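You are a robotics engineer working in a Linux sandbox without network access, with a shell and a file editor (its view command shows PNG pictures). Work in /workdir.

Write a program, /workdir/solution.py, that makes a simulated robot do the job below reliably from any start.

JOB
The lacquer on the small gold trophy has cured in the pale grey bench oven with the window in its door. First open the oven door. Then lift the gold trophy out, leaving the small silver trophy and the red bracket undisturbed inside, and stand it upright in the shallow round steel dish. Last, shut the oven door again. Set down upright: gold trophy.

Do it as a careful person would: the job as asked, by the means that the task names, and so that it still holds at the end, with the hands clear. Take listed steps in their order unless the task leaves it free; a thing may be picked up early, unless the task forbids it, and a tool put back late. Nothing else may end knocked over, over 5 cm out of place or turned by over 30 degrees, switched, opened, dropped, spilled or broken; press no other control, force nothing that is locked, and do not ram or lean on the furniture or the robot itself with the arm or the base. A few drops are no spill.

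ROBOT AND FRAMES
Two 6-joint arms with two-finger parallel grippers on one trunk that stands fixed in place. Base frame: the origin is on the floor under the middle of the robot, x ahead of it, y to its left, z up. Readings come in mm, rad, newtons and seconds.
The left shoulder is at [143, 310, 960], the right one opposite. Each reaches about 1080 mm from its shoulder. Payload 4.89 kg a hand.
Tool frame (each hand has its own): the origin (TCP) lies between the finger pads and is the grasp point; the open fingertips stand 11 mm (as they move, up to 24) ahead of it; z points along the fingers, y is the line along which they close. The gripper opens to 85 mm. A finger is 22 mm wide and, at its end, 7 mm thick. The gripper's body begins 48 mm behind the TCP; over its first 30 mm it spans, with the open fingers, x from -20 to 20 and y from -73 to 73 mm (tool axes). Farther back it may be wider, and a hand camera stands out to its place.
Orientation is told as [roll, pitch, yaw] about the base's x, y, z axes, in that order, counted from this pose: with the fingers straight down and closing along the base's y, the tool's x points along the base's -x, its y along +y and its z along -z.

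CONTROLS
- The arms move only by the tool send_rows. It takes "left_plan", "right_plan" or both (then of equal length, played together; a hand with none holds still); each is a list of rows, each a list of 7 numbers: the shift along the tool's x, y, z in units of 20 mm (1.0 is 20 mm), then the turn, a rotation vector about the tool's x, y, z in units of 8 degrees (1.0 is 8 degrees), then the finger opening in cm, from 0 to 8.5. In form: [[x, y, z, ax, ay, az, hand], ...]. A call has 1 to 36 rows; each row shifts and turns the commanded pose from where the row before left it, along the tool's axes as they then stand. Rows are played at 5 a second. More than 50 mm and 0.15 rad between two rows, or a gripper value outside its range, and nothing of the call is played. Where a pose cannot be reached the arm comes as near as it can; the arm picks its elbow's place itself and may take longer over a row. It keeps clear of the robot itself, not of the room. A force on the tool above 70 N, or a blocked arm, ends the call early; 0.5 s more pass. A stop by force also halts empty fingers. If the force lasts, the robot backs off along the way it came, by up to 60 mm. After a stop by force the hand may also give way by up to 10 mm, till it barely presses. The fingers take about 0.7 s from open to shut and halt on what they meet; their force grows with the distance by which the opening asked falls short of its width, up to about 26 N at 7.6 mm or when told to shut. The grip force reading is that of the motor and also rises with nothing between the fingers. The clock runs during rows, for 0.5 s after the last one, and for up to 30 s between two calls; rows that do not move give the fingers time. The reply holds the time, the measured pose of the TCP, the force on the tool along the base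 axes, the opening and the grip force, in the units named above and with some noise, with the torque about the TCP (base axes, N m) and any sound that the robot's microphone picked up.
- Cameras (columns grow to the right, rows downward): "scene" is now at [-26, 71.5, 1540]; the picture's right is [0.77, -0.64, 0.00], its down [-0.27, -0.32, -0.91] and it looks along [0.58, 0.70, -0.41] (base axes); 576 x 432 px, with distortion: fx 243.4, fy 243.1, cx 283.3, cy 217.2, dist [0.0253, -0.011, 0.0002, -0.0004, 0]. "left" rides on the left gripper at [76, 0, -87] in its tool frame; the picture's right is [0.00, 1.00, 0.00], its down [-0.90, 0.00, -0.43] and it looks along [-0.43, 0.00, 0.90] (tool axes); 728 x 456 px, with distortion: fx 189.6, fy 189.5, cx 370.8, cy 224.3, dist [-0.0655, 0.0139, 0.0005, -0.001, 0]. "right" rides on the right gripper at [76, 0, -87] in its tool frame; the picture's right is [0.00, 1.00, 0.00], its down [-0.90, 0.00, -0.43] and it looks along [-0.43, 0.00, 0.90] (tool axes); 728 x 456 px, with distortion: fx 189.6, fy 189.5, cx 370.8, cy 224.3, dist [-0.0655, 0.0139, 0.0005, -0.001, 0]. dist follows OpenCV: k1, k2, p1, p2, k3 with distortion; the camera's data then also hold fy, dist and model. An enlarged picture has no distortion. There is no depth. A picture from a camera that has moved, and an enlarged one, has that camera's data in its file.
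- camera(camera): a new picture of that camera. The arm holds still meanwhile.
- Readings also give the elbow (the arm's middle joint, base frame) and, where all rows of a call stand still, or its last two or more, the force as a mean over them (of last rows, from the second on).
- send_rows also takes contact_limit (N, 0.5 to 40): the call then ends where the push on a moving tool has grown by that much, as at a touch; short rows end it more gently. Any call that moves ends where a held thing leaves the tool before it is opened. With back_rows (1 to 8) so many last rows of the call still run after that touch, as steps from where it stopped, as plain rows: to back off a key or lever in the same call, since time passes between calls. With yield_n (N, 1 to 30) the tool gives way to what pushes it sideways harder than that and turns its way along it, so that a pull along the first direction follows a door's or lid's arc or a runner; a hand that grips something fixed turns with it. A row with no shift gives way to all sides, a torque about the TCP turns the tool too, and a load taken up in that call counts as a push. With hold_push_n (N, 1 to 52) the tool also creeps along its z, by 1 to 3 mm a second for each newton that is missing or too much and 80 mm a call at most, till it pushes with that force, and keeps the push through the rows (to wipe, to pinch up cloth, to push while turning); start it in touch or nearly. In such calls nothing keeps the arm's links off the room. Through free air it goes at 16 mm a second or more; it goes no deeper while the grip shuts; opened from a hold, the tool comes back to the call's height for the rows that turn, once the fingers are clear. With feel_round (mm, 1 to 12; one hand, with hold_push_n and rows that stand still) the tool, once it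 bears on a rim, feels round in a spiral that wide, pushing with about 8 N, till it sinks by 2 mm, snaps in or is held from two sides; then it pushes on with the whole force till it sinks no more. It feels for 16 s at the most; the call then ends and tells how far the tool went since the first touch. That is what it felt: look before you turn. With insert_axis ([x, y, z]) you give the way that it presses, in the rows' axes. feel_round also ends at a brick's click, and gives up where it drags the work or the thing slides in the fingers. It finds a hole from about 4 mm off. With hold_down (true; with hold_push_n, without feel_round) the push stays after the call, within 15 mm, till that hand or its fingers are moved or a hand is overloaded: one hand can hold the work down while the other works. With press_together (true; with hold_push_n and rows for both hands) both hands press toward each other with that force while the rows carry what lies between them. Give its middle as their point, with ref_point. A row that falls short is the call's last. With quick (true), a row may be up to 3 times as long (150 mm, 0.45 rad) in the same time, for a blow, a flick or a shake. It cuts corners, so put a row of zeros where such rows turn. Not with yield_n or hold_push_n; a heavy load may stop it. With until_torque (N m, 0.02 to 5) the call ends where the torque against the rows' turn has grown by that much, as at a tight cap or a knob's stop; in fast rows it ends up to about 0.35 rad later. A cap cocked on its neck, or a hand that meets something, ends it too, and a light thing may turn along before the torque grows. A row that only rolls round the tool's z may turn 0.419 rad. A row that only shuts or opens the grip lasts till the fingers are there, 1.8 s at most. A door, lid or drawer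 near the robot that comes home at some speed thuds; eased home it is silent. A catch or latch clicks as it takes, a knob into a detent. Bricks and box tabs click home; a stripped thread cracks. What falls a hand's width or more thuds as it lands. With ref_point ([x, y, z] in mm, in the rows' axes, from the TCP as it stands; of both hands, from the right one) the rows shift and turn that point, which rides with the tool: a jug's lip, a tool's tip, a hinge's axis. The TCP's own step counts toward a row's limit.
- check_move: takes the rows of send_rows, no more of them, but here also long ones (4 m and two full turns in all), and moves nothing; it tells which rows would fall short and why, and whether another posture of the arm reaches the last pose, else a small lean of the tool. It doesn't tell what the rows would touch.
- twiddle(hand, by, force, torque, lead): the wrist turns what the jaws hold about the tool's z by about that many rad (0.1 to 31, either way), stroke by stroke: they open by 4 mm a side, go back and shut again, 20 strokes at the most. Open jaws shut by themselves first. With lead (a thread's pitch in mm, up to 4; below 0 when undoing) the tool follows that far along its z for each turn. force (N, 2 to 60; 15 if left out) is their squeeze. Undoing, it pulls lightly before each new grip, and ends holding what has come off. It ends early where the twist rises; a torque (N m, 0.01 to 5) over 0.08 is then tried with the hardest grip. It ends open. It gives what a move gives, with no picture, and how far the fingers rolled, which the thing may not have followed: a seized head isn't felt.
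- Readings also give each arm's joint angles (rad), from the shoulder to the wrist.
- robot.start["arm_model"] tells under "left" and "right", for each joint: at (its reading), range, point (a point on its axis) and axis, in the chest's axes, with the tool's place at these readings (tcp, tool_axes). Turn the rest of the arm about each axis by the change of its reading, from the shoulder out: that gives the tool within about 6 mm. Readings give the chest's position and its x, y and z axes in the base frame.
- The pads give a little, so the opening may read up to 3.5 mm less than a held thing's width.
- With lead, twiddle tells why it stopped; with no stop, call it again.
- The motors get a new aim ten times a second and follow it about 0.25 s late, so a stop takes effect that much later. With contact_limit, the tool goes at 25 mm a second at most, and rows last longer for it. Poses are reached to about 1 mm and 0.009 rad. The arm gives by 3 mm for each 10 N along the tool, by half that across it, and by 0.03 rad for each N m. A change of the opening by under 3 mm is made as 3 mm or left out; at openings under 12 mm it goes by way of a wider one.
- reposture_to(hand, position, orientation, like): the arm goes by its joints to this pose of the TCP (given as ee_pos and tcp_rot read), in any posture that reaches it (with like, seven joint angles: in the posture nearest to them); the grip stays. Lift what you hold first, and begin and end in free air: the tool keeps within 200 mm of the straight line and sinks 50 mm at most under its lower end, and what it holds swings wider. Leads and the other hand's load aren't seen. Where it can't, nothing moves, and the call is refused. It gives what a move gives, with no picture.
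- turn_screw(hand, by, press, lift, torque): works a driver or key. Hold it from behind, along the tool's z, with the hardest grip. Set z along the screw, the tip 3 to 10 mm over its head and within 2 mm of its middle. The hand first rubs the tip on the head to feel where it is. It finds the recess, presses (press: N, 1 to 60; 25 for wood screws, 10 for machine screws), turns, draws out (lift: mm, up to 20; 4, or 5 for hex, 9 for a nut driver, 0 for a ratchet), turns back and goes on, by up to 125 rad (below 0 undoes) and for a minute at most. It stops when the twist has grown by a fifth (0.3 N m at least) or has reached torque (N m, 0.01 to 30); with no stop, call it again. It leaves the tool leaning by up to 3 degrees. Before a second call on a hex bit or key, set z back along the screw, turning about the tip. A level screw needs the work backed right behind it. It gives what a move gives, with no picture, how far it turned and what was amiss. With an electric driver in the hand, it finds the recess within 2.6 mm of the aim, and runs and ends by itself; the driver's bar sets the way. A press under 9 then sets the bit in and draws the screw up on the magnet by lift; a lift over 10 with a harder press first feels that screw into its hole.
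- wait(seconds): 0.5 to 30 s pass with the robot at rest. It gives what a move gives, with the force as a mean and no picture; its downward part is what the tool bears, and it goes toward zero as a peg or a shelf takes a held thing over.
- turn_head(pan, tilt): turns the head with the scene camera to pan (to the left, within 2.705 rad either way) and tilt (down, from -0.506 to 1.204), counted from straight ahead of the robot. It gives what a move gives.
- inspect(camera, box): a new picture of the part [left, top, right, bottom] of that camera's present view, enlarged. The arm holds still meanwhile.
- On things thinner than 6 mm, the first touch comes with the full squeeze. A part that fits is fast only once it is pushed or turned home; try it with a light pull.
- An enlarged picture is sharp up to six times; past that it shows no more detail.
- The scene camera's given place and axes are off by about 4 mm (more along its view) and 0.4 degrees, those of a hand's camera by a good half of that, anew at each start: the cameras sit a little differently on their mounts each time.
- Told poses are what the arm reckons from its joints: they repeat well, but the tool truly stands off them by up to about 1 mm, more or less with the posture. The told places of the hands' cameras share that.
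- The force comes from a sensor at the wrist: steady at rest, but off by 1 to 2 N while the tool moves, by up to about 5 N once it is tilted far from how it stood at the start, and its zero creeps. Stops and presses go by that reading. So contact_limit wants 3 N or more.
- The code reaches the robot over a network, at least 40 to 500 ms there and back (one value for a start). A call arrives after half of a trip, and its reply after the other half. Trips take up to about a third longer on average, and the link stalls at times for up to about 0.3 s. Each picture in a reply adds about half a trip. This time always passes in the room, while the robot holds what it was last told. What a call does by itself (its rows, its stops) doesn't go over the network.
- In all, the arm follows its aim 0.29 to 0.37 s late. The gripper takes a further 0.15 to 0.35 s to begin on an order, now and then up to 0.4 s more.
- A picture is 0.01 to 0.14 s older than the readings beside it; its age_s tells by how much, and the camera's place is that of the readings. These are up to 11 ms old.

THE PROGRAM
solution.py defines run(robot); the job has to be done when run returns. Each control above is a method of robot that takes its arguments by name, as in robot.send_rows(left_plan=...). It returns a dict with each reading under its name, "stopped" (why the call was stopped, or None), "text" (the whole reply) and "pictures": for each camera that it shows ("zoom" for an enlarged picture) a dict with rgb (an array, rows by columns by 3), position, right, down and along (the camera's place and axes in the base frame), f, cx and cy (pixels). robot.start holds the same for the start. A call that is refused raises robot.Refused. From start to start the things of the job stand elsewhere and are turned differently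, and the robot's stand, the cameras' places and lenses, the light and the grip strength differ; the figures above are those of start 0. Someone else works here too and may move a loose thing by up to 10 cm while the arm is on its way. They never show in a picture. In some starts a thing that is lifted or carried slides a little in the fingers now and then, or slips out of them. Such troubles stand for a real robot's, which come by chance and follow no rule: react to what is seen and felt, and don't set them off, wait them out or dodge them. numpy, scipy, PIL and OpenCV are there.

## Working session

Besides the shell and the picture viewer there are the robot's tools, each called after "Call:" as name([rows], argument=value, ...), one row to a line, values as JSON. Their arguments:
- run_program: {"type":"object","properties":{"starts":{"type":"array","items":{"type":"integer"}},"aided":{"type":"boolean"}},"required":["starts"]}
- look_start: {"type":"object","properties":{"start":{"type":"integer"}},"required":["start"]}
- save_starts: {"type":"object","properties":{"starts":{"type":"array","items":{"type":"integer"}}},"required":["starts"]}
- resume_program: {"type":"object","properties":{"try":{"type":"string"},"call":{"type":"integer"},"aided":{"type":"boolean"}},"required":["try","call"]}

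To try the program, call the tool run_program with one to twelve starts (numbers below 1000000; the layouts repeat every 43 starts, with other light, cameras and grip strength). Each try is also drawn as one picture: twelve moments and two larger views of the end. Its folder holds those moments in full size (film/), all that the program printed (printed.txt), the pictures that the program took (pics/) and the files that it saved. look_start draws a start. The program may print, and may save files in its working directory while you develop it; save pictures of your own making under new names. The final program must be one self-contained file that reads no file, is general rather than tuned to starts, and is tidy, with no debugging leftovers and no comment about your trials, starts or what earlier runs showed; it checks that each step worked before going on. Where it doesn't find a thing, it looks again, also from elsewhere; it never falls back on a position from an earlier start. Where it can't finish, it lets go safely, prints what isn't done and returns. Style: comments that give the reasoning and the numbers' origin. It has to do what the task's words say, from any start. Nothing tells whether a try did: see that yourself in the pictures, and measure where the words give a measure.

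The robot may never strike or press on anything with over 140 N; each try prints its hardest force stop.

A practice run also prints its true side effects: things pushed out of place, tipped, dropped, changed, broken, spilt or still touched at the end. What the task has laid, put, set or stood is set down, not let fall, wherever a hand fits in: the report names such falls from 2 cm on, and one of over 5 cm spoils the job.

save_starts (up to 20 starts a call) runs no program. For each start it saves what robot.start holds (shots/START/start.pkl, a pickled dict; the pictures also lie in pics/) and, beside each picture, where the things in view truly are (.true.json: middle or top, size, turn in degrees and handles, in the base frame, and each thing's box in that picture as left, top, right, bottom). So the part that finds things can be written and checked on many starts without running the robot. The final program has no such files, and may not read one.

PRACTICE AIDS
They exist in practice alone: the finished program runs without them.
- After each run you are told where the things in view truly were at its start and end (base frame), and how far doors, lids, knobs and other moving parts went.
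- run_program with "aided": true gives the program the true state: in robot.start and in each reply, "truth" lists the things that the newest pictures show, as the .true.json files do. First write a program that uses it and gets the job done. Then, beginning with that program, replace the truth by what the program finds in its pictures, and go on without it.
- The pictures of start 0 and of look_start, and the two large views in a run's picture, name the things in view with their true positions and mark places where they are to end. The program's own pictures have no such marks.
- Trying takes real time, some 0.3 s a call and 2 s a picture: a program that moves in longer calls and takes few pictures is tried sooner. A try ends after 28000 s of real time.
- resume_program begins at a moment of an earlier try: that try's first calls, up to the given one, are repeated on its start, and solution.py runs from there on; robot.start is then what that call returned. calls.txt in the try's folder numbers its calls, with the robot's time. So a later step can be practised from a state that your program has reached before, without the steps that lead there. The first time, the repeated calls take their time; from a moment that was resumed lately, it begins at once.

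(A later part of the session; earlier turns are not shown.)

```bash
cd /workdir; cat dev/src/4_sight*
```

```text
# ---------------------------------------------------------------------------
# Pictures.  A thing is found by laying its known shape over the pictures and
# asking where its edges and colours fit.  Only differences between the
# logarithms of colours are used, so light and colour cast matter little.
# ---------------------------------------------------------------------------

class Camera:
    """A camera as it is told: its place, its axes (right, down, along) and its lens."""

    def __init__(self, picture):
        self.position = np.array(picture["position"], float)
        self.axes = np.c_[picture["right"], picture["down"], picture["along"]]
        self.focal = np.array([picture["f"], picture.get("fy", picture["f"])])
        self.centre = np.array([picture["cx"], picture["cy"]])
        self.size = np.array(picture["rgb"].shape[1::-1])
        self.bend = picture.get("dist", (0, 0))[:2]

    def pixels(self, points):
        local = (points - self.position) @ self.axes
        flat = np.clip(local[:, :2] / np.maximum(local[:, 2:], 1), -2.2, 2.2)
        square = np.minimum((flat ** 2).sum(1, keepdims=True), 4)
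        return self.centre + self.focal * flat * (1 + self.bend[0] * square + self.bend[1] * square ** 2)

    def shows(self, points):
        return (np.abs(self.pixels(points) / self.size - 0.5) < 0.5).all()

    def box_round(self, points):
        """The part of the picture that shows these points, as [left, top, right, bottom]."""
        pixels = self.pixels(points)
        low, high = np.clip([pixels.min(0), pixels.max(0)], 0, self.size)
        span = self.size * np.clip(((high - low) / self.size).max(), 1 / 6, 1)  # sharp up to six times
        corner = np.clip((low + high - span) / 2, 0, self.size - span)
        return [int(value) for value in (*corner, *(corner + span))]


class View:
    """An enlarged picture, asked about points of the oven's frame.

    mount: how far the camera truly sits off its told place (shift, then turn, in
    its own axes).  It and the room are shared, and get better as pictures come in.
    """
    CELL = 6  # pixels to a cell of the map of what is hidden

    def __init__(self, name, picture, mount, room):
        self.name, self.told, self.mount, self.room = name, Camera(picture), mount, room
        self.door = room.door
        self.rgb = cv2.GaussianBlur(picture["rgb"].astype(np.float32), (0, 0), 0.8)
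        cells = np.dstack(np.meshgrid(*(np.arange(self.CELL / 2, n + self.CELL, self.CELL) for n in self.told.size)))
        self.rays = unit(np.dstack([(cells - self.told.centre) / self.told.focal, np.ones(cells.shape[:2])]))
        self.free = np.full(cells.shape[:2], np.inf)  # how far one can see along each ray

    @property
    def eye(self):
        return self.room.to_oven(self.told.position + self.told.axes @ self.mount[:3])

    @property
    def axes(self):
        return turn_z(-self.room.yaw) @ self.told.axes @ Rotation.from_rotvec(self.mount[3:]).as_matrix()

    def behind(self, screens):
        """The same view with these balls in the way."""
        view = copy.copy(self)
        view.free = self.free.copy()
        for centre, radius in zip((screens[:, :3] - self.eye) @ self.axes, screens[:, 3]):
            if np.linalg.norm(centre) > radius + 18:  # the nearer ones are the camera's own housing
                along = self.rays @ centre
                hit = (along > 0) & (centre @ centre - along ** 2 < radius ** 2)
                view.free[hit] = np.minimum(view.free[hit], along[hit])
        return view

    def mind_oven(self):
        """Let the oven and its door hide what is well behind them, though not their own edges."""
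        for frame, boxes in ((np.eye(3), CASE_BOXES), (turn_z(-self.door), DOOR_BOXES)):
            eye, rays = self.eye @ frame, self.rays @ self.axes.T @ frame + 1e-9
            for box in boxes:
                near, far = np.sort((np.array(box)[:, None, None] - eye) / rays, axis=0)
                enter, leave = near.max(-1), far.min(-1)
                self.free = np.where((0 < enter) & (enter < leave), np.minimum(self.free, enter + 35), self.free)

    def sample(self, points):
        """The colours at these points, and whether the points can be seen."""
        x, y, z = np.float32(self.axes.T) @ np.float32(points - self.eye).reshape(-1, 3).T
        (fx, fy), (cx, cy), (width, height) = np.float32([self.told.focal, self.told.centre, self.told.size])
        u = np.clip(cx + fx * x / np.maximum(z, 1e-3), 0, width - 1)
        v = np.clip(cy + fy * y / np.maximum(z, 1e-3), 0, height - 1)
        seen = (u > 1) & (u < width - 2) & (v > 1) & (v < height - 2)
        seen &= x * x + y * y + z * z < self.free[v.astype(int) // self.CELL, u.astype(int) // self.CELL] ** 2
        maps = (np.resize(part, (len(part) // 1024 + 1, 1024)) for part in (u, v))  # remap wants short rows
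        colours = cv2.remap(self.rgb, *maps, cv2.INTER_LINEAR).reshape(-1, 3)[:len(u)]
        return colours.reshape(points.shape), seen.reshape(points.shape[:-1])

    def tones(self, points):
        """As sample, in logarithms; the 15 keeps the grain of dark parts from counting."""
        colours, seen = self.sample(points)
        return np.log(colours + 15), seen


def lightness(tones):
    return tones @ np.float32([0.33, 0.34, 0.33])


def yellowness(tones):
    return tones @ np.float32([0.5, 0.5, -1])


def redness(tones):
    return tones @ np.float32([1, -1, 0])


def difference(a, b):
    """How unlike two tones are; a very strong edge counts little more than a plain one."""
    distance = np.sqrt((a - b) ** 2 @ np.float32([0.33, 0.34, 0.33]))
    return distance / (0.75 + 1.5 * distance)


def search(merit, axes, tries=4):
    """The best few places on a grid, well apart, each bettered within its cell."""
    values = grid(*axes)
    merits = np.concatenate([merit(part) for part in np.array_split(values, len(values) // 1000 + 1)])
    steps = np.array([np.ptp(axis[:2]) for axis in axes])
    found = []
    for _ in range(tries):
        best = values[merits.argmax()]
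        found.append(evolve(merit, best - steps, best + steps, 100, 3))
        merits[(np.abs(values - best) <= 2.5 * steps).all(1)] = -np.inf
    return [values for values, _ in sorted(found, key=lambda pair: -pair[1])]


def placed(points, places):
    """A shape's points for each of many places [x, y, z, turn about z]."""
    x, y, z, angle = places.T[..., None]
    c, s = np.cos(angle), np.sin(angle)
    return np.stack([x + c * points[:, 0] - s * points[:, 1], y + s * points[:, 0] + c * points[:, 1],
                     z + points[:, 2]], -1)


# -- the oven and the cameras' mounts ----------------------------------------

def rectangle(left, right, bottom, top, x, deeper, inset):
    corners = np.array([(x, left, bottom), (x, left, top), (x, right, top), (x, right, bottom)])
    return [(a + inset * unit(b - a), b - inset * unit(b - a), deeper) for a, b in zip(corners, np.roll(corners, -1, 0))]


# Straight edges between pale and dark, measured in pictures to about 0.5 mm: from,
# to (the dark is on the right), and how much deeper in x the edge lies when seen
# from its dark side, which shows the window's reveal, for one.
PANEL_EDGES = rectangle(-386, -483.2, 266, 302.8, 27.3, -2, 4) + [((27.5, -385, 17.7), (27.5, -500, 17.7), 0)]
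DOOR_EDGES = rectangle(-55, -303.2, 72.5, 275.9, 0, 22.8, 18) + [((-1.4, -10, 19.5), (-1.4, -350, 19.5), 0)]
MOUTH_EDGES = [((28, -30.8, 110), (28, -30.8, 290), 2), ((25.7, -40, 301), (25.7, -320, 301), 0),
               ((28.4, -329.3, 290), (28.4, -329.3, 110), 2.3), ((49.7, -60, 91.3), (49.7, -300, 91.3), 0)]
# The same for one wide open finger and the palm, in the tool's frame; the other side is its mirror.
FINGER_EDGES = [((12, 43.4, 5), (12, 43.4, -23), 0), ((-10, 42.3, -15), (-10, 42.3, 5), 0),
                ((-7, 42.4, 10.5), (9, 42.4, 10.5), 0), ((12, 43.4, -27.1), (12, 46.9, -27.1), 0),
                ((12, 6, -49.5), (12, 13, -49.5), 0), ((12, 52, -4), (12, 52, -21), 0)]
FINGER_EDGES += [(np.multiply(b, (1, -1, 1)), np.multiply(a, (1, -1, 1)), 0) for a, b, _ in FINGER_EDGES]
BUTTONS = np.array([(15.0, -410, 60), (15, -460, 60)])  # green, red

# How far off the cameras are said to be, split over the axes.
MOUNT_ERRORS = {"scene": (2.3, 2.3, 5, 0.004, 0.004, 0.004),
                "left": (1.4, 1.4, 3.3, 0.0025, 0.0025, 0.0025), "right": (1.4, 1.4, 3.3, 0.0025, 0.0025, 0.0025)}


def edge_points(edges, eye, spacing=12):
    """Points along straight edges, each with the direction across the line of sight toward the dark."""
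    points, normals = [], []
    for start, end, deeper in edges:
        along = np.subtract(end, start)
        line = np.linspace(start, end, int(np.linalg.norm(along) / spacing) + 2)
        line[:, 0] += deeper * (np.cross(along, (-1, 0, 0)) @ (eye - start) > 0)
        points.append(line)
        normals.append(unit(np.cross(along, eye - line)))
    return np.vstack(points), np.vstack(normals)


def spot_oven(view):
    """The rough place [x, y, z, yaw] of the shut oven in the frame of the view's room, or None."""
    points, normals = (part[::3] for part in edge_points(PANEL_EDGES + DOOR_EDGES, np.array([-800, -250, 600])))

    def merit(places, gap=14):
        (paint, seen), (dark, seen_too), (buttons, lit) = (
            view.tones(placed(part, places)) for part in (points - gap * normals, points + gap * normals, BUTTONS))
        seen &= seen_too
        white = (paint * seen[..., None]).sum(1, keepdims=True) / (seen.sum(1)[:, None, None] + 1e-6)
        steps = np.clip(lightness(paint - dark), -0.3, 0.7) - 0.5 * np.abs(paint - white).max(-1)
        signals = np.clip(redness(buttons - white) * (-1, 1), -0.2, 0.6)
        return (steps * seen).mean(1) + 0.4 * (signals * lit).mean(1)

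    # Anywhere at bench height within the arms' reach, turned more or less toward the robot.
    rough = search(merit, [np.arange(200, 1200, 20), np.arange(-1000, 1300, 20), [BENCH_TOP], np.arange(-1.3, 1.4, 0.2)])
    scope = np.array([50, 50, 0, 0.2])
    place, worth = max((evolve(lambda places: merit(places, 6), near - scope, near + scope) for near in rough[:2]),
                       key=lambda pair: pair[1])
    return place if worth > 0.33 else None  # the oven in full view is worth 0.85, clutter up to 0.25


def edge_offsets(view, points, normals, reach):
    """How far along its normal each edge from pale to dark is found, and how sure that is (0 to 1)."""
    steps = np.linspace(-reach, reach, 33)
    colours, seen = view.sample(points[:, None] + steps[:, None] * normals[:, None])
    grey = colours.mean(-1)
    drops = (grey[:, :-4] - grey[:, 4:]) / (grey.mean(1, keepdims=True) + 10) * (1 - 0.5 * (steps[2:-2] / reach) ** 2)
    best = 1 + drops[:, 1:-1].argmax(1)
    a, b, c = (drops[np.arange(len(points)), best + k] for k in (-1, 0, 1))
    between = np.clip(0.5 * (a - c) / np.minimum(a - 2 * b + c, -1e-9), -1, 1)  # the top of a parabola
    clear = seen.all(1) & (b >= np.maximum(np.maximum(a, c), 0.08))
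    return steps[best + 2] + between * (steps[1] - steps[0]), clear * np.minimum(b / 0.3, 1), seen.all(1)


def fit_oven(room, mounts, views, finger_views, reaches):
    """Better the oven's place and the cameras' mounts together, from the edges in all these views.

    finger_views: views of a hand's own open fingers, each with the tool's position
    and axes.  Returns the share of the oven's edges in view that fit in the end.
    """
    spread = np.r_[1000, 1000, 0.7, 1, np.concatenate([MOUNT_ERRORS[name] for name in mounts])]
    for reach in reaches:
        sights = []  # view, points, normals, whether they move with the oven
        for view, position, axes in finger_views:
            position, axes = room.to_oven(position), turn_z(-room.yaw) @ axes
            points, normals = edge_points(FINGER_EDGES, (view.eye - position) @ axes, 4)
            sights.append((view, position + points @ axes.T, normals @ axes.T, False))
        sights += [(view, *edge_points(PANEL_EDGES + (MOUTH_EDGES if view.door else DOOR_EDGES), view.eye), True)
                   for view in views]
        rows, offsets, weights, counted = [], [], [], []
        for view, points, normals, on_oven in sights:
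            offset, sure, seen = edge_offsets(view, points, normals, reach if on_oven else reach / 2)
            by_oven = np.c_[normals, np.cross(points, normals)[:, 2]] * on_oven
            by_mount = -np.c_[normals @ view.axes, np.cross(points - view.eye, normals) @ view.axes]
            rows.append(np.hstack([by_oven] + [by_mount * (name == view.name) for name in mounts]))
            offsets.append(offset)
            weights.append(sure / (2.0 if on_oven else 0.6) ** 2)  # the oven's edges share the arm's own error
            counted.append(seen & on_oven)
        rows, offsets, weights, counted = map(np.concatenate, (rows, offsets, weights, counted))
        now = np.r_[0, 0, room.origin[2] - BENCH_TOP, 0, np.concatenate(list(mounts.values()))]
        change = np.zeros(len(now))
        for _ in range(5):  # least squares, with less and less trust in what does not fit
            trust = weights / (1 + ((offsets - rows @ change) / (reach / 4)) ** 2)
            change = np.linalg.solve(rows.T @ (trust[:, None] * rows) + np.diag(spread ** -2.0),
                                     rows.T @ (trust * offsets) - now / spread ** 2)
        room.origin, room.yaw = room.to_base(change[:3]), room.yaw + change[3]
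        for mount, part in zip(mounts.values(), change[4:].reshape(-1, 6)):
            mount += part
    fits = (np.abs(offsets - rows @ change) < 1.5) & (weights > 0)
    return (fits & counted).sum() / max(counted.sum(), 1)


# -- the loose things ----------------------------------------------------------

def rim_outline(centres, axes, radius, angles, eye):
    """Points of circles, at angles from their far side, with outward directions across the line of sight."""
    away = (centres - eye)[:, None]
    sideways = unit(np.cross(axes[:, None], away))
    far = np.cross(sideways, axes[:, None])
    c, s = np.cos(angles)[..., None], np.sin(angles)[..., None]
    outward = c * far + s * sideways
    normals = unit(np.cross(c * sideways - s * far, away + radius * outward))
    return centres[:, None] + radius * outward, normals * np.sign(dot(normals, outward))[..., None]


def trophy_profile():
    """Radius, height and the outward normal's two parts, along a trophy's foot, stem, knob and cup."""
    corners = np.array([(13.4, 18), (4.8, 26), (3.7, 42), (8.3, 48), (3.4, 56), (14.8, 67), (21.3, 85), (23.2, 104)])
    return np.array([(*(a + (b - a) * (k + 0.5) / count), *(unit(b - a)[::-1] * (1, -1)))
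                     for a, b, count in zip(corners, corners[1:], (2, 3, 1, 1, 2, 3, 3)) for k in range(count)]).T


PROFILE = trophy_profile()
CUP = 75.0  # about where the trophy's outline has its middle
SHELF_AREA = ((55, 335), (-310, -45))
# How plainly a trophy shows: the gold one 0.3 to 0.6, the silver one about 0.2, an empty place under 0.1.
PLAIN, FAINT = 0.2, 0.1


def trophy_outline(feet, axes, eye):
    """The outline of trophies as seen from eye: points, outward directions, and which points count."""
    radius, height, outward, upward = PROFILE
    toward = eye - feet
    rise = dot(toward, axes)[:, None]
    across = toward - rise * axes
    distance = np.linalg.norm(across, axis=1, keepdims=True)
    near, sideways = (across / distance)[:, None], np.cross(axes, across / distance)[:, None]
    # The line of sight grazes a cone where its normal is square to it.
    cosine = (outward * radius - upward * (rise - height)) / (outward * distance)
    grazed = np.abs(cosine) < 0.85
    cosine = np.clip(cosine, -1, 1)[..., None]
    points, normals = [], []
    for side in (1, -1):
        radial = cosine * near + side * np.sqrt(1 - cosine ** 2) * sideways
        points.append(feet[:, None] + height[:, None] * axes[:, None] + radius[:, None] * radial)
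        normals.append(outward[:, None] * radial + upward[:, None] * axes[:, None])
    # Of the cup's rim the far side is the outline, or from below the near side.
    # From above, the foot's near side stands out against the block.
    counted = [grazed, grazed]
    for level, size, turn, shows in ((TROPHY_HEIGHT, RIM_RADIUS, np.pi * (rise < TROPHY_HEIGHT), True),
                                     (height[0] - 2, 13.4, np.pi, rise > 0.3 * distance)):
        circle = rim_outline(feet + level * axes, axes, size, turn + np.linspace(-0.9, 0.9, 4), eye)
        points, normals = points + [circle[0]], normals + [circle[1]]
        counted.append(np.broadcast_to(shows, circle[0].shape[:2]))
    return np.hstack(points), np.hstack(normals), np.hstack(counted)


def edge_fit(view, points, normals, gap):
    """For each point: how much more the picture changes across the outline than beside it.

    Also the tones just inside and outside, and whether the point is in view.
    """
    (inside, seen), (outside, seen_too), (beyond, _) = (view.tones(points + k * gap * normals) for k in (-1, 1, 3))
    return difference(inside, outside) - 0.7 * difference(outside, beyond), inside, outside, seen & seen_too


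def trophy_fit(views, feet, axes, gap, golden=True):
    """How well trophies fit, summed over the views, and how many whole views of them that makes."""
    fit = shown = 0
    axes = np.broadcast_to(axes, feet.shape)
    for view in views:
        points, normals, counted = trophy_outline(feet, axes, view.eye)
        worth, inside, outside, seen = edge_fit(view, points, normals, gap)
        if golden:
            worth = worth + 0.6 * np.clip(yellowness(inside - outside), -0.3, 0.5)
        fit, shown = fit + (worth * seen * counted).mean(1), shown + (seen * counted).mean(1)
    return fit, shown


def fit_trophy(views, trophy, shift, lean, golden=True):
    """Move a trophy by up to shift along each axis, and lean it, till it fits best.

    Returns it with how plainly it shows, which is little where it is mostly hidden.
    """
    def moved(changes):
        axes = unit(trophy.axis + changes[..., 3:]) if lean else trophy.axis
        return trophy.foot + changes[..., :3] + CUP * (trophy.axis - axes), axes

    def merit(changes, gap):  # what the pictures leave open stays as it was
        return trophy_fit(views, *moved(changes), gap, golden)[0] - 0.004 * ((changes / (scope + 1e-6)) ** 2).sum(1)

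    scope = np.r_[np.broadcast_to(shift, 3), [lean] * 3]
    rough, _ = evolve(lambda changes: merit(changes, 3.5), -scope, scope, 500, 9)
    near = np.minimum(scope, [4, 4, 4, 0.08, 0.08, 0.08])
    best, _ = evolve(lambda changes: merit(changes, 1.3), rough - near, rough + near, 200, 8)
    fit, shown = trophy_fit(views, *moved(best[None]), 1.3, golden)
    return Trophy(*moved(best)), fit[0] / max(shown[0], 0.7)


def fit_hold(views, room, grasp, pose, swing):
    """How the trophy, taken with this grasp, now sits in a hand at pose, and how plainly that shows.

    Between the pads it can slide a little, and swing by up to swing about the line that joins them.
    """
    position, axes = room.to_oven(pose[:3]), turn_z(-room.yaw) @ tool_axes(grasp.posture, pose)

    def slid(changes):  # of pitch, roll, height and short, and sideways for the errors of arm and camera
        return Grasp(grasp.posture, grasp.yaw, *(np.array(grasp[2:6]) + changes[..., :4]).T, grasp.opening)

    def fit(changes):
        feet, ups = in_hand(slid(changes))
        feet[:, 1] += changes[:, 4]
        return trophy_fit(views, position + feet @ axes.T, ups @ axes.T, 1.2)

    def best_near(angle):
        middle, scope, usual = np.array([(angle, 0, 0, 0, 0), (0.1, 0.05, 14, 14, 1.5), (0.05, 0.04, 4, 4, 1.5)])
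        changes, worth = evolve(lambda c: fit(c)[0] - 0.006 * (((c - middle) / usual) ** 2).sum(1),
                                middle - scope, middle + scope, 500, 9)
        return changes, worth - 0.04 * (angle != 0)  # fits differ by that much by chance

    count = int(swing / 0.14)
    best, _ = max(map(best_near, 0.14 * np.arange(-count, count + 1)), key=lambda pair: pair[1])
    worth, shown = fit(best[None])
    return slid(best), worth[0] / max(shown[0], 0.7)


def hidden_by(trophy, views):
    """The same views, knowing what a trophy hides."""
    screens = np.array([(*(trophy.foot + height * trophy.axis), radius)
                        for height, radius in ((92, 27), (75, 23), (50, 13), (33, 10), (12, 24))])
    return [view.behind(screens) for view in views]


def golden_look(views, feet, axes):
    """How much the colours speak for the gold trophy: a cup yellower than what is round it, and a white block."""
    heights, offsets = np.array([(72, 11), (84, 15), (96, 17), (84, 42), (9, 7), (9, 36)]).T[..., None]
    worth = 0
    for view in views:
        sideways = unit(np.cross(axes, view.eye - feet))[:, None]
        for side in (1, -1):
            tones, seen = view.tones(feet[:, None] + heights * axes[:, None] + side * offsets * sideways)
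            yellow, white = yellowness(tones), lightness(tones) - yellowness(tones)
            cup = np.clip(yellow[:, :3] - np.maximum(yellow[:, 3:4], 0.45), 0, 0.4) * seen[:, :3]  # wood has 0.5
            block = np.clip(white[:, 4] - white[:, 5], 0, 0.6) * seen[:, 4]
            worth = worth + (cup.mean(1) + 0.25 * block) / 2
    return worth


def spot_trophy(views, room, area, level, golden=True, lying=False):
    """The best fit of a trophy that stands or lies at this level within an area, as from fit_trophy.

    It is not sought where the room has something else.
    """
    def laid(places):  # places give where the cup is, and the heading from the foot to it
        axes = leaning(places[:, 2], LYING_TILT * lying)
        return np.c_[places[:, :2] - CUP * axes[:, :2], np.full(len(axes), level + LYING_FOOT * lying)], axes

    def merit(places):
        feet, axes = laid(places)
        taken = room.distance(room.to_base(feet + 85 * axes)[:, None])[:, 0] < 12
        return trophy_fit(views, feet, axes, 0.6 * step, golden)[0] + golden * golden_look(views, feet, axes) - 9 * taken

    step = 8 if lying else 5
    headings = np.arange(0, 2 * np.pi, 0.25) if lying else [0]
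    rough = np.array(search(merit, [np.arange(*area[0], step), np.arange(*area[1], step), headings], tries=8))
    return fit_trophy(views, Trophy(*(part[0] for part in laid(rough[:1]))), (6, 6, 3 * lying), 0.15 * lying, golden)


def box_edges(low, high, count):
    """Points on the twelve edges of a box, each with the edge's direction and the way out of the box."""
    middle, half = np.add(low, high) / 2, np.subtract(high, low) / 2
    found = []
    for along in np.eye(3):
        for out in grid(*[[0] if k else [-1, 1] for k in along]):
            found += [(middle + half * (out + share * along), along, out) for share in np.linspace(-0.7, 0.7, count)]
    return np.array(found).transpose(1, 0, 2)


def box_outline(edges, places, eye):
    """Such edges for many places: their points, outward directions across the line of sight, and which are outline."""
    points, along, out = placed(edges[0], places), *(placed(part, places * [0, 0, 0, 1]) for part in edges[1:])
    toward = unit(eye - points)
    normals = unit(np.cross(along, toward))
    side = dot(normals, out)
    return points, normals * np.sign(side)[..., None], np.abs(side) > 1  # one face shows, the other does not


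def spot_bracket(views):
    """The bracket's [x, y, turn] on the shelf, or None.  It is an angle plate, 80 by 40 mm and 45 mm tall."""
    edges = np.hstack([box_edges((-40, -20, 0), (40, 20, 5), 2), box_edges((-40, -20, 5), (-35, 20, 45), 2)])
    body = np.r_[grid([-20, 0, 30], [-10, 10], [4]), grid([-37], [-10, 10], [18, 36])]

    def pink(view, points):  # gold and wood are red too, but more yellow
        tones, seen = view.tones(points)
        return np.clip(4 * (redness(tones) - 0.4 * yellowness(tones) - 0.1), 0, 1), seen

    def filled(places):
        return np.mean([np.multiply(*pink(view, placed(body, places))).mean(1) for view in views], axis=0)

    def outlined(places, gap):
        worth = 0.5 * filled(places)
        for view in views:
            points, normals, counted = box_outline(edges, places, view.eye)
            (inside, seen), (outside, seen_too) = (pink(view, points + k * gap * normals) for k in (-1, 1))
            worth = worth + 2 * ((inside - outside) * (seen & seen_too & counted)).mean(1) / len(views)
        return worth

    place = search(filled, [np.arange(*SHELF_AREA[0], 12), np.arange(*SHELF_AREA[1], 12), [SHELF], np.arange(0, 6.3, 0.4)])[0]
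    near = [np.arange(-42, 43, 7) + place[0], np.arange(-42, 43, 7) + place[1], [SHELF], np.arange(0, 6.3, 0.25)]
    place, scope = search(lambda places: outlined(places, 4), near)[0], np.array([6, 6, 0, 0.15])
    place, worth = evolve(lambda places: outlined(places, 1.5), place - scope, place + scope, 150, 5)
    return place[[0, 1, 3]] if worth > 0.3 else None  # it is worth 0.6 to 1


def spot_gold(views, room, area, level):
    """As spot_trophy for the gold one, standing or lying; its plainness is 0 where the colours are not right."""
    found = []
    for lying in (False, True):
        gold, plainness = spot_trophy(views, room, area, level, lying=lying)
        feet, axes = gold.foot[None], gold.axis[None]
        golden = golden_look(views, feet, axes)[0] / max(trophy_fit(views, feet, axes, 1.3)[1][0], 0.7)
        found.append((gold, plainness * (golden > 0.2)))  # the gold trophy has 0.5, the silver one up to 0.1
    return max(found, key=lambda pair: pair[1])


def spot_shelf(views, room):
    """The gold trophy, the silver one and the bracket on the shelf; None for any that does not show."""
    clear = replace(room, gold=None, silver=None, bracket=None)
    gold, plainness = spot_gold(views, clear, SHELF_AREA, SHELF)
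    if plainness > FAINT:
        clear.gold = gold
    rest = hidden_by(gold, views) if clear.gold else views
    silver, plainness = spot_trophy(rest, clear, SHELF_AREA, SHELF, golden=False)
    if plainness < FAINT:
        return clear.gold, None, None
    if clear.gold:
        clear.gold, _ = fit_trophy(hidden_by(silver, views), gold, (5, 5, 0), 0.1 * (not gold.stands))
    return clear.gold, silver, spot_bracket(hidden_by(silver, rest))


DOOR_PARTS = [((0, -55, 19), (23, -2, 330)), ((0, -358, 19), (23, -303, 330)), ((0, -303, 19), (23, -55, 72.5)),
              ((0, -303, 276), (23, -55, 330)), ((-39, -334, 135), (-31, -326, 230))]  # stiles, rails, handle


def spot_door(view):
    """The door's angle to about 0.02, by the outline of its frame and its handle; None if it is mostly hidden."""
    edges = np.hstack([box_edges(*box, 5) for box in DOOR_PARTS])
    angles = np.arange(0, DOOR_STOP, 0.003)
    points, normals, counted = box_outline(edges, np.c_[np.zeros((len(angles), 3)), -angles], view.eye)
    fit, _, _, seen = edge_fit(view, points, normals, 2.5)
    worth = (fit * (seen & counted)).sum(1) / counted.sum(1)
    return angles[worth.argmax()] if worth.max() > 0.11 else None  # in full view it is worth 0.15, clutter 0.08


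def spot_dish(views, area):
    """The middle of the dish's floor within an area, or None.  Its rim parts grey steel from yellow wood."""
    def fit(places, gap):
        centres, total, shown = np.c_[places, np.full(len(places), DISH_HEIGHT - 1)], 0, 0
        for view in views:
            rim = rim_outline(centres, UP[None], DISH_RADIUS, np.arange(0, 6.2, 0.26), view.eye)
            worth, inside, outside, seen = edge_fit(view, *rim, gap)
            total = total + ((worth + np.clip(yellowness(outside - inside), -0.2, 0.3)) * seen).mean(1)
            shown = shown + seen.mean(1)
        return total / np.maximum(shown, 0.8)

    rough = search(lambda places: fit(places, 6), [np.arange(*area[0], 8), np.arange(*area[1], 8)])
    found = [evolve(lambda places: fit(places, 2.5), near - 7, near + 7, 60, 4) for near in rough]
    place, worth = max(found, key=lambda pair: pair[1])
    return np.r_[place, DISH_FLOOR] if worth > 0.33 else None  # it is worth 0.45 to 0.6, other things up to 0.27
```

```bash
cd /workdir; cat dev/src/5_body*
```

```text
# ---------------------------------------------------------------------------
# Driving the arms
# ---------------------------------------------------------------------------

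class Arm:
    """One arm.  Rows are steps from the pose last commanded, so that is kept here."""

    def __init__(self, body, hand):
        self.body, self.hand = body, hand
        self.posture = Posture(hand, False, False)  # as it stands at the start, fingers down
        self.opening = 85.0
        self.taken = self.hold = None  # the grasp as it closed, and as it is now while the hand has the trophy
        self.position, self.axes = self.measured()
        self.heading = (0.0, np.pi / 2)  # about the yaw and pitch last commanded
        self.adrift = True  # the commanded pose is known only as well as the arm reached it

    def reading(self, name):
        return self.body.reply[f"{self.hand}_{name}"]

    def measured(self):
        return np.array(self.reading("ee_pos"), float), axes_from_orientation(self.reading("tcp_rot"))

    def joints(self):
        return np.delete(self.reading("joint angles"), 2)  # the third of the seven never moves

    def width(self):
        return float(np.clip(self.reading("gripper_width"), 0, 85))

    def pose(self):
        return poses_of(self.posture, self.position[None], self.axes[None], self.heading)[0]

    def follow(self, path, **options):
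        """Go through these poses, a row each where that is allowed.  False if the arm was stopped."""
        steps, position, axes = [], self.position, self.axes
        for goal, goal_axes in zip(path, tool_axes(self.posture, path)):
            turn = Rotation.from_matrix(axes.T @ goal_axes).as_rotvec()
            parts = 1 + int(max(np.linalg.norm(goal[:3] - position) / 45, np.linalg.norm(turn) / 0.14))
            shift = (goal[:3] - position) / parts
            for _ in range(parts):
                row = [*(shift @ axes / 20), *(np.degrees(turn) / parts / 8), self.opening / 10]
                position, axes = position + shift, axes @ Rotation.from_rotvec(turn / parts).as_matrix()
                steps.append((row, position, axes, goal[3:5]))
        for first in range(0, len(steps), 36):
            rows, positions, axes, headings = zip(*steps[first:first + 36])
            reply = self.body.call("send_rows", **{f"{self.hand}_plan": list(rows)}, **options)
            if reply["stopped"] or "out of reach" in reply["text"]:
                self.position, self.axes = self.measured()  # the robot goes on from where it stopped
                self.heading = headings[np.abs(axes - self.axes).sum((1, 2)).argmin()]
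                self.adrift = True
                return False
            self.position, self.axes, self.heading = positions[-1], axes[-1], headings[-1]
        return True

    def grip(self, opening):
        """Drive the fingers to an opening; returns the width at which they stand."""
        self.opening = float(opening)
        self.follow(np.tile(self.pose(), (3, 1)))
        return self.width()

    def lifting_force(self):
        """The upward force on the tool at rest.  Its zero wanders, so only changes count."""
        self.body.call("wait", seconds=0.5)
        return self.reading("force")[2]

    def reposture(self, joints):
        position, axes, _ = forward(self.hand, joints)
        self.body.call("reposture_to", hand=self.hand, position=position.tolist(),
                       orientation=orientation_from_axes(axes).tolist(), like=np.insert(joints, 2, 0).tolist())
        self.position, self.axes, self.heading, self.adrift = position, axes, (0.0, 0.0), False
        if np.abs(self.joints() - joints).max() > 0.2:
            raise Trouble(f"the {self.hand} arm did not take the posture asked")

    def change_posture(self, posture):
        """From its home pose in one posture to that in another.

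        The arm stands upright, swings round by the outside, away from the head,
        flips its wrist up there, and leans over again.
        """
        def upright(posture):
            front = Posture(self.hand, False, posture.over != posture.back)  # the same sense of the wrist
            return np.r_[home_joints(posture)[0], 0.0, 0.5, home_joints(front)[3:]]

        stages = [home_joints(self.posture), upright(self.posture), upright(posture), home_joints(posture)]
        for start, goal, steps in zip(stages, stages[1:], (2, 5, 2)):  # an odd number skips the straight wrist
            for joints in np.linspace(start, goal, steps + 1)[1:]:
                self.reposture(joints)
        self.posture = posture


class Body:
    """The robot with its newest readings."""

    def __init__(self, robot):
        self.robot, self.reply = robot, robot.start
        self.arms = {hand: Arm(self, hand) for hand in SIDE}
        self.cameras = {name: Camera(picture) for name, picture in robot.start["pictures"].items()}
        self.camera_turns = {hand: arm.axes.T @ self.cameras[hand].axes for hand, arm in self.arms.items()}
        self.clicks = 0  # heard so far

    def call(self, control, **arguments):
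        try:
            reply = getattr(self.robot, control)(**arguments)
        except self.robot.Refused as refusal:
            raise Trouble(f"{control} was refused: {refusal}") from refusal
        self.reply = {**self.reply, **reply}  # a picture's reply has no readings
        self.clicks += "click" in reply["text"]
        return reply

    def turn_head(self, pan, tilt):
        self.call("turn_head", pan=float(np.clip(pan, -2.7, 2.7)), tilt=float(np.clip(tilt, -0.5, 1.2)))
        self.cameras["scene"] = Camera(self.call("camera", camera="scene")["pictures"]["scene"])

    def box_round(self, name, points):
        """The part of a camera's picture that shows these points; the head turns to them if need be."""
        if name in self.arms:
            position, axes = self.arms[name].measured()
            self.cameras[name].position = position + axes @ CAMERA_PLACE
            self.cameras[name].axes = axes @ self.camera_turns[name]
        elif not self.cameras[name].shows(points):
            x, y, z = points.mean(0) - self.cameras[name].position
            self.turn_head(np.arctan2(y, x), np.arctan2(-z, np.hypot(x, y)))
        return self.cameras[name].box_round(points)


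class Worker:
    """The robot in its room: it moves along planned paths and takes pictures."""

    def __init__(self, robot):
        self.body = Body(robot)
        self.arms = self.body.arms
        self.room = Room(np.zeros(3), 0.0)  # the base frame, until the oven is found
        self.mounts = {name: np.zeros(6) for name in MOUNT_ERRORS}

    # -- moving --------------------------------------------------------------

    def now(self):
        """The room with the arms as they stand."""
        return replace(self.room, parked={hand: arm.joints() for hand, arm in self.arms.items()})

    def at_home(self):
        """The room as it will be when each arm in turn finds the other parked."""
        parked = {hand: home_joints(arm.posture._replace(back=False)) for hand, arm in self.arms.items()}
        return replace(self.room, parked=parked)

    def gaps(self, arm):
        room = self.now()
        if arm.hold:
            return carry_gaps(room, arm.hold)
        if room.clearance(arm.posture, arm.pose()[None], arm.width())[0] < -4:
            room.gold = None  # a guess of its place that lies within the hand must not hold the hand fast
        return partial(room.gaps, arm.posture, opening=arm.width())

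    def follow(self, arm, path, **options):
        """As Arm.follow, and it notices if the trophy has slipped out."""
        arrived = arm.follow(path, **options)
        if arm.hold and (arm.width() if arrived else arm.grip(0)) < LEAST_GRIP:
            # Until it is seen again, keep clear of it as if it stood right below.
            x, y, _ = self.room.to_oven(arm.position)
            self.room.gold, arm.hold = Trophy(np.array([x, y, SHELF if x > 50 and y > -330 else 0])), None
            raise Trouble("the gold trophy slipped out of the fingers")
        return arrived

    def drive(self, arm, path):
        """Follow a path; where there is little room, stop at the first touch.  False if stopped."""
        narrow = np.convolve(self.gaps(arm)(path).min(1) < 7, np.ones(5))[3:-2] > 0
        parts = np.split(np.arange(len(narrow)), np.flatnonzero(np.diff(narrow)) + 1)
        return all(self.follow(arm, path[part + 1], **({"contact_limit": 9} if narrow[part[0]] else {})) for part in parts)

    def go(self, arm, goal, hint=None, until=0):
        """Move toward a pose, till the TCP is within until of it.  Returns the rest of the way, a hint for later."""
        for _ in range(3):
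            if lengths(goal - arm.pose()) < 1:
                return None
            path = find_path(self.gaps(arm), arm.pose(), goal, hint)
            if path is None:
                raise Trouble(f"there is no free way for the {arm.hand} arm")
            stop = max(np.flatnonzero(np.linalg.norm(path[:, :3] - goal[:3], axis=1) >= until), default=0)
            if stop == 0 or self.drive(arm, path[:stop + 1]):
                return path[stop:]
            hint = None
        raise Trouble(f"the {arm.hand} arm was stopped again and again")

    def park(self, arm):
        """Bring an arm home, leaning forward, where it is out of the other's way."""
        self.go(arm, home_pose(arm.posture))
        if arm.posture.back:
            arm.change_posture(Posture(arm.hand, False, False))
        if arm.adrift:
            arm.reposture(home_joints(arm.posture))

    def park_both(self):
        for arm in sorted(self.arms.values(), key=lambda arm: arm.position[2]):  # the one at work first
            self.park(arm)

    def take(self, posture):
        """The arm for this posture, ready in it, with the other arm parked."""
        self.park(self.arms[OTHER[posture.hand]])
        arm = self.arms[posture.hand]
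        if arm.posture != posture:
            self.go(arm, home_pose(arm.posture))
            arm.change_posture(posture)
        return arm

    def raise_arms(self):
        """From the start pose straight up and in, then tip the hands toward the bench."""
        for arm in self.arms.values():
            home = home_pose(arm.posture)
            start = np.r_[arm.position, 0, np.pi / 2, 0]
            above = np.r_[home[:3] + (-50, 0, 10), start[3:]]
            if not arm.follow(np.r_[straight(start, above, 30)[1:], straight(above, home, 30)[1:]]):
                raise Trouble(f"the {arm.hand} arm could not be raised")
            arm.reposture(home_joints(arm.posture))

    # -- looking -------------------------------------------------------------

    def enlarge(self, camera, box):
        picture = self.body.call("inspect", camera=camera, box=box)["pictures"]["zoom"]
        return View(camera, picture, self.mounts[camera], self.room)

    def behind_arms(self, view):
        screens = np.vstack([robot_balls(hand, arm.joints(), arm.width()) for hand, arm in self.arms.items()])
        margin = 10 if view.name == "scene" else 3  # a hand's camera knows well where its own fingers are
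        return view.behind(np.c_[self.room.to_oven(screens[:, :3]), screens[:, 3] + margin])

    def look(self, camera, points):
        """An enlarged view of these points of the oven's frame, which knows what the arms and the oven hide."""
        view = self.behind_arms(self.enlarge(camera, self.body.box_round(camera, self.room.to_base(points))))
        view.mind_oven()
        return view

    def move_eye(self, hands, eye, target, roll):
        """Bring the camera of the first of these hands that has room for it near eye.  Returns that hand, or None."""
        for hand in hands:
            posture = self.arms[hand].posture._replace(back=False)
            pose = lookout(self.at_home(), posture, np.array(eye), np.array(target), roll, self.arms[hand].width())
            if pose is not None:
                self.go(self.take(posture), pose)
                return hand
        return None

    def look_round(self, points, offsets):
        """Views of these points from the head, and by a hand from each of these offsets from their middle."""
        self.park_both()
        views, middle = [self.look("scene", points)], points.mean(0)
        hands = sorted(SIDE, key=lambda hand: np.linalg.norm(self.room.to_base(middle) - arm_base(hand)))
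        for offset in offsets:
            hand = self.move_eye(hands, middle + offset, middle, 0.0)
            if hand:
                views.append(self.look(hand, points))
        return views
```

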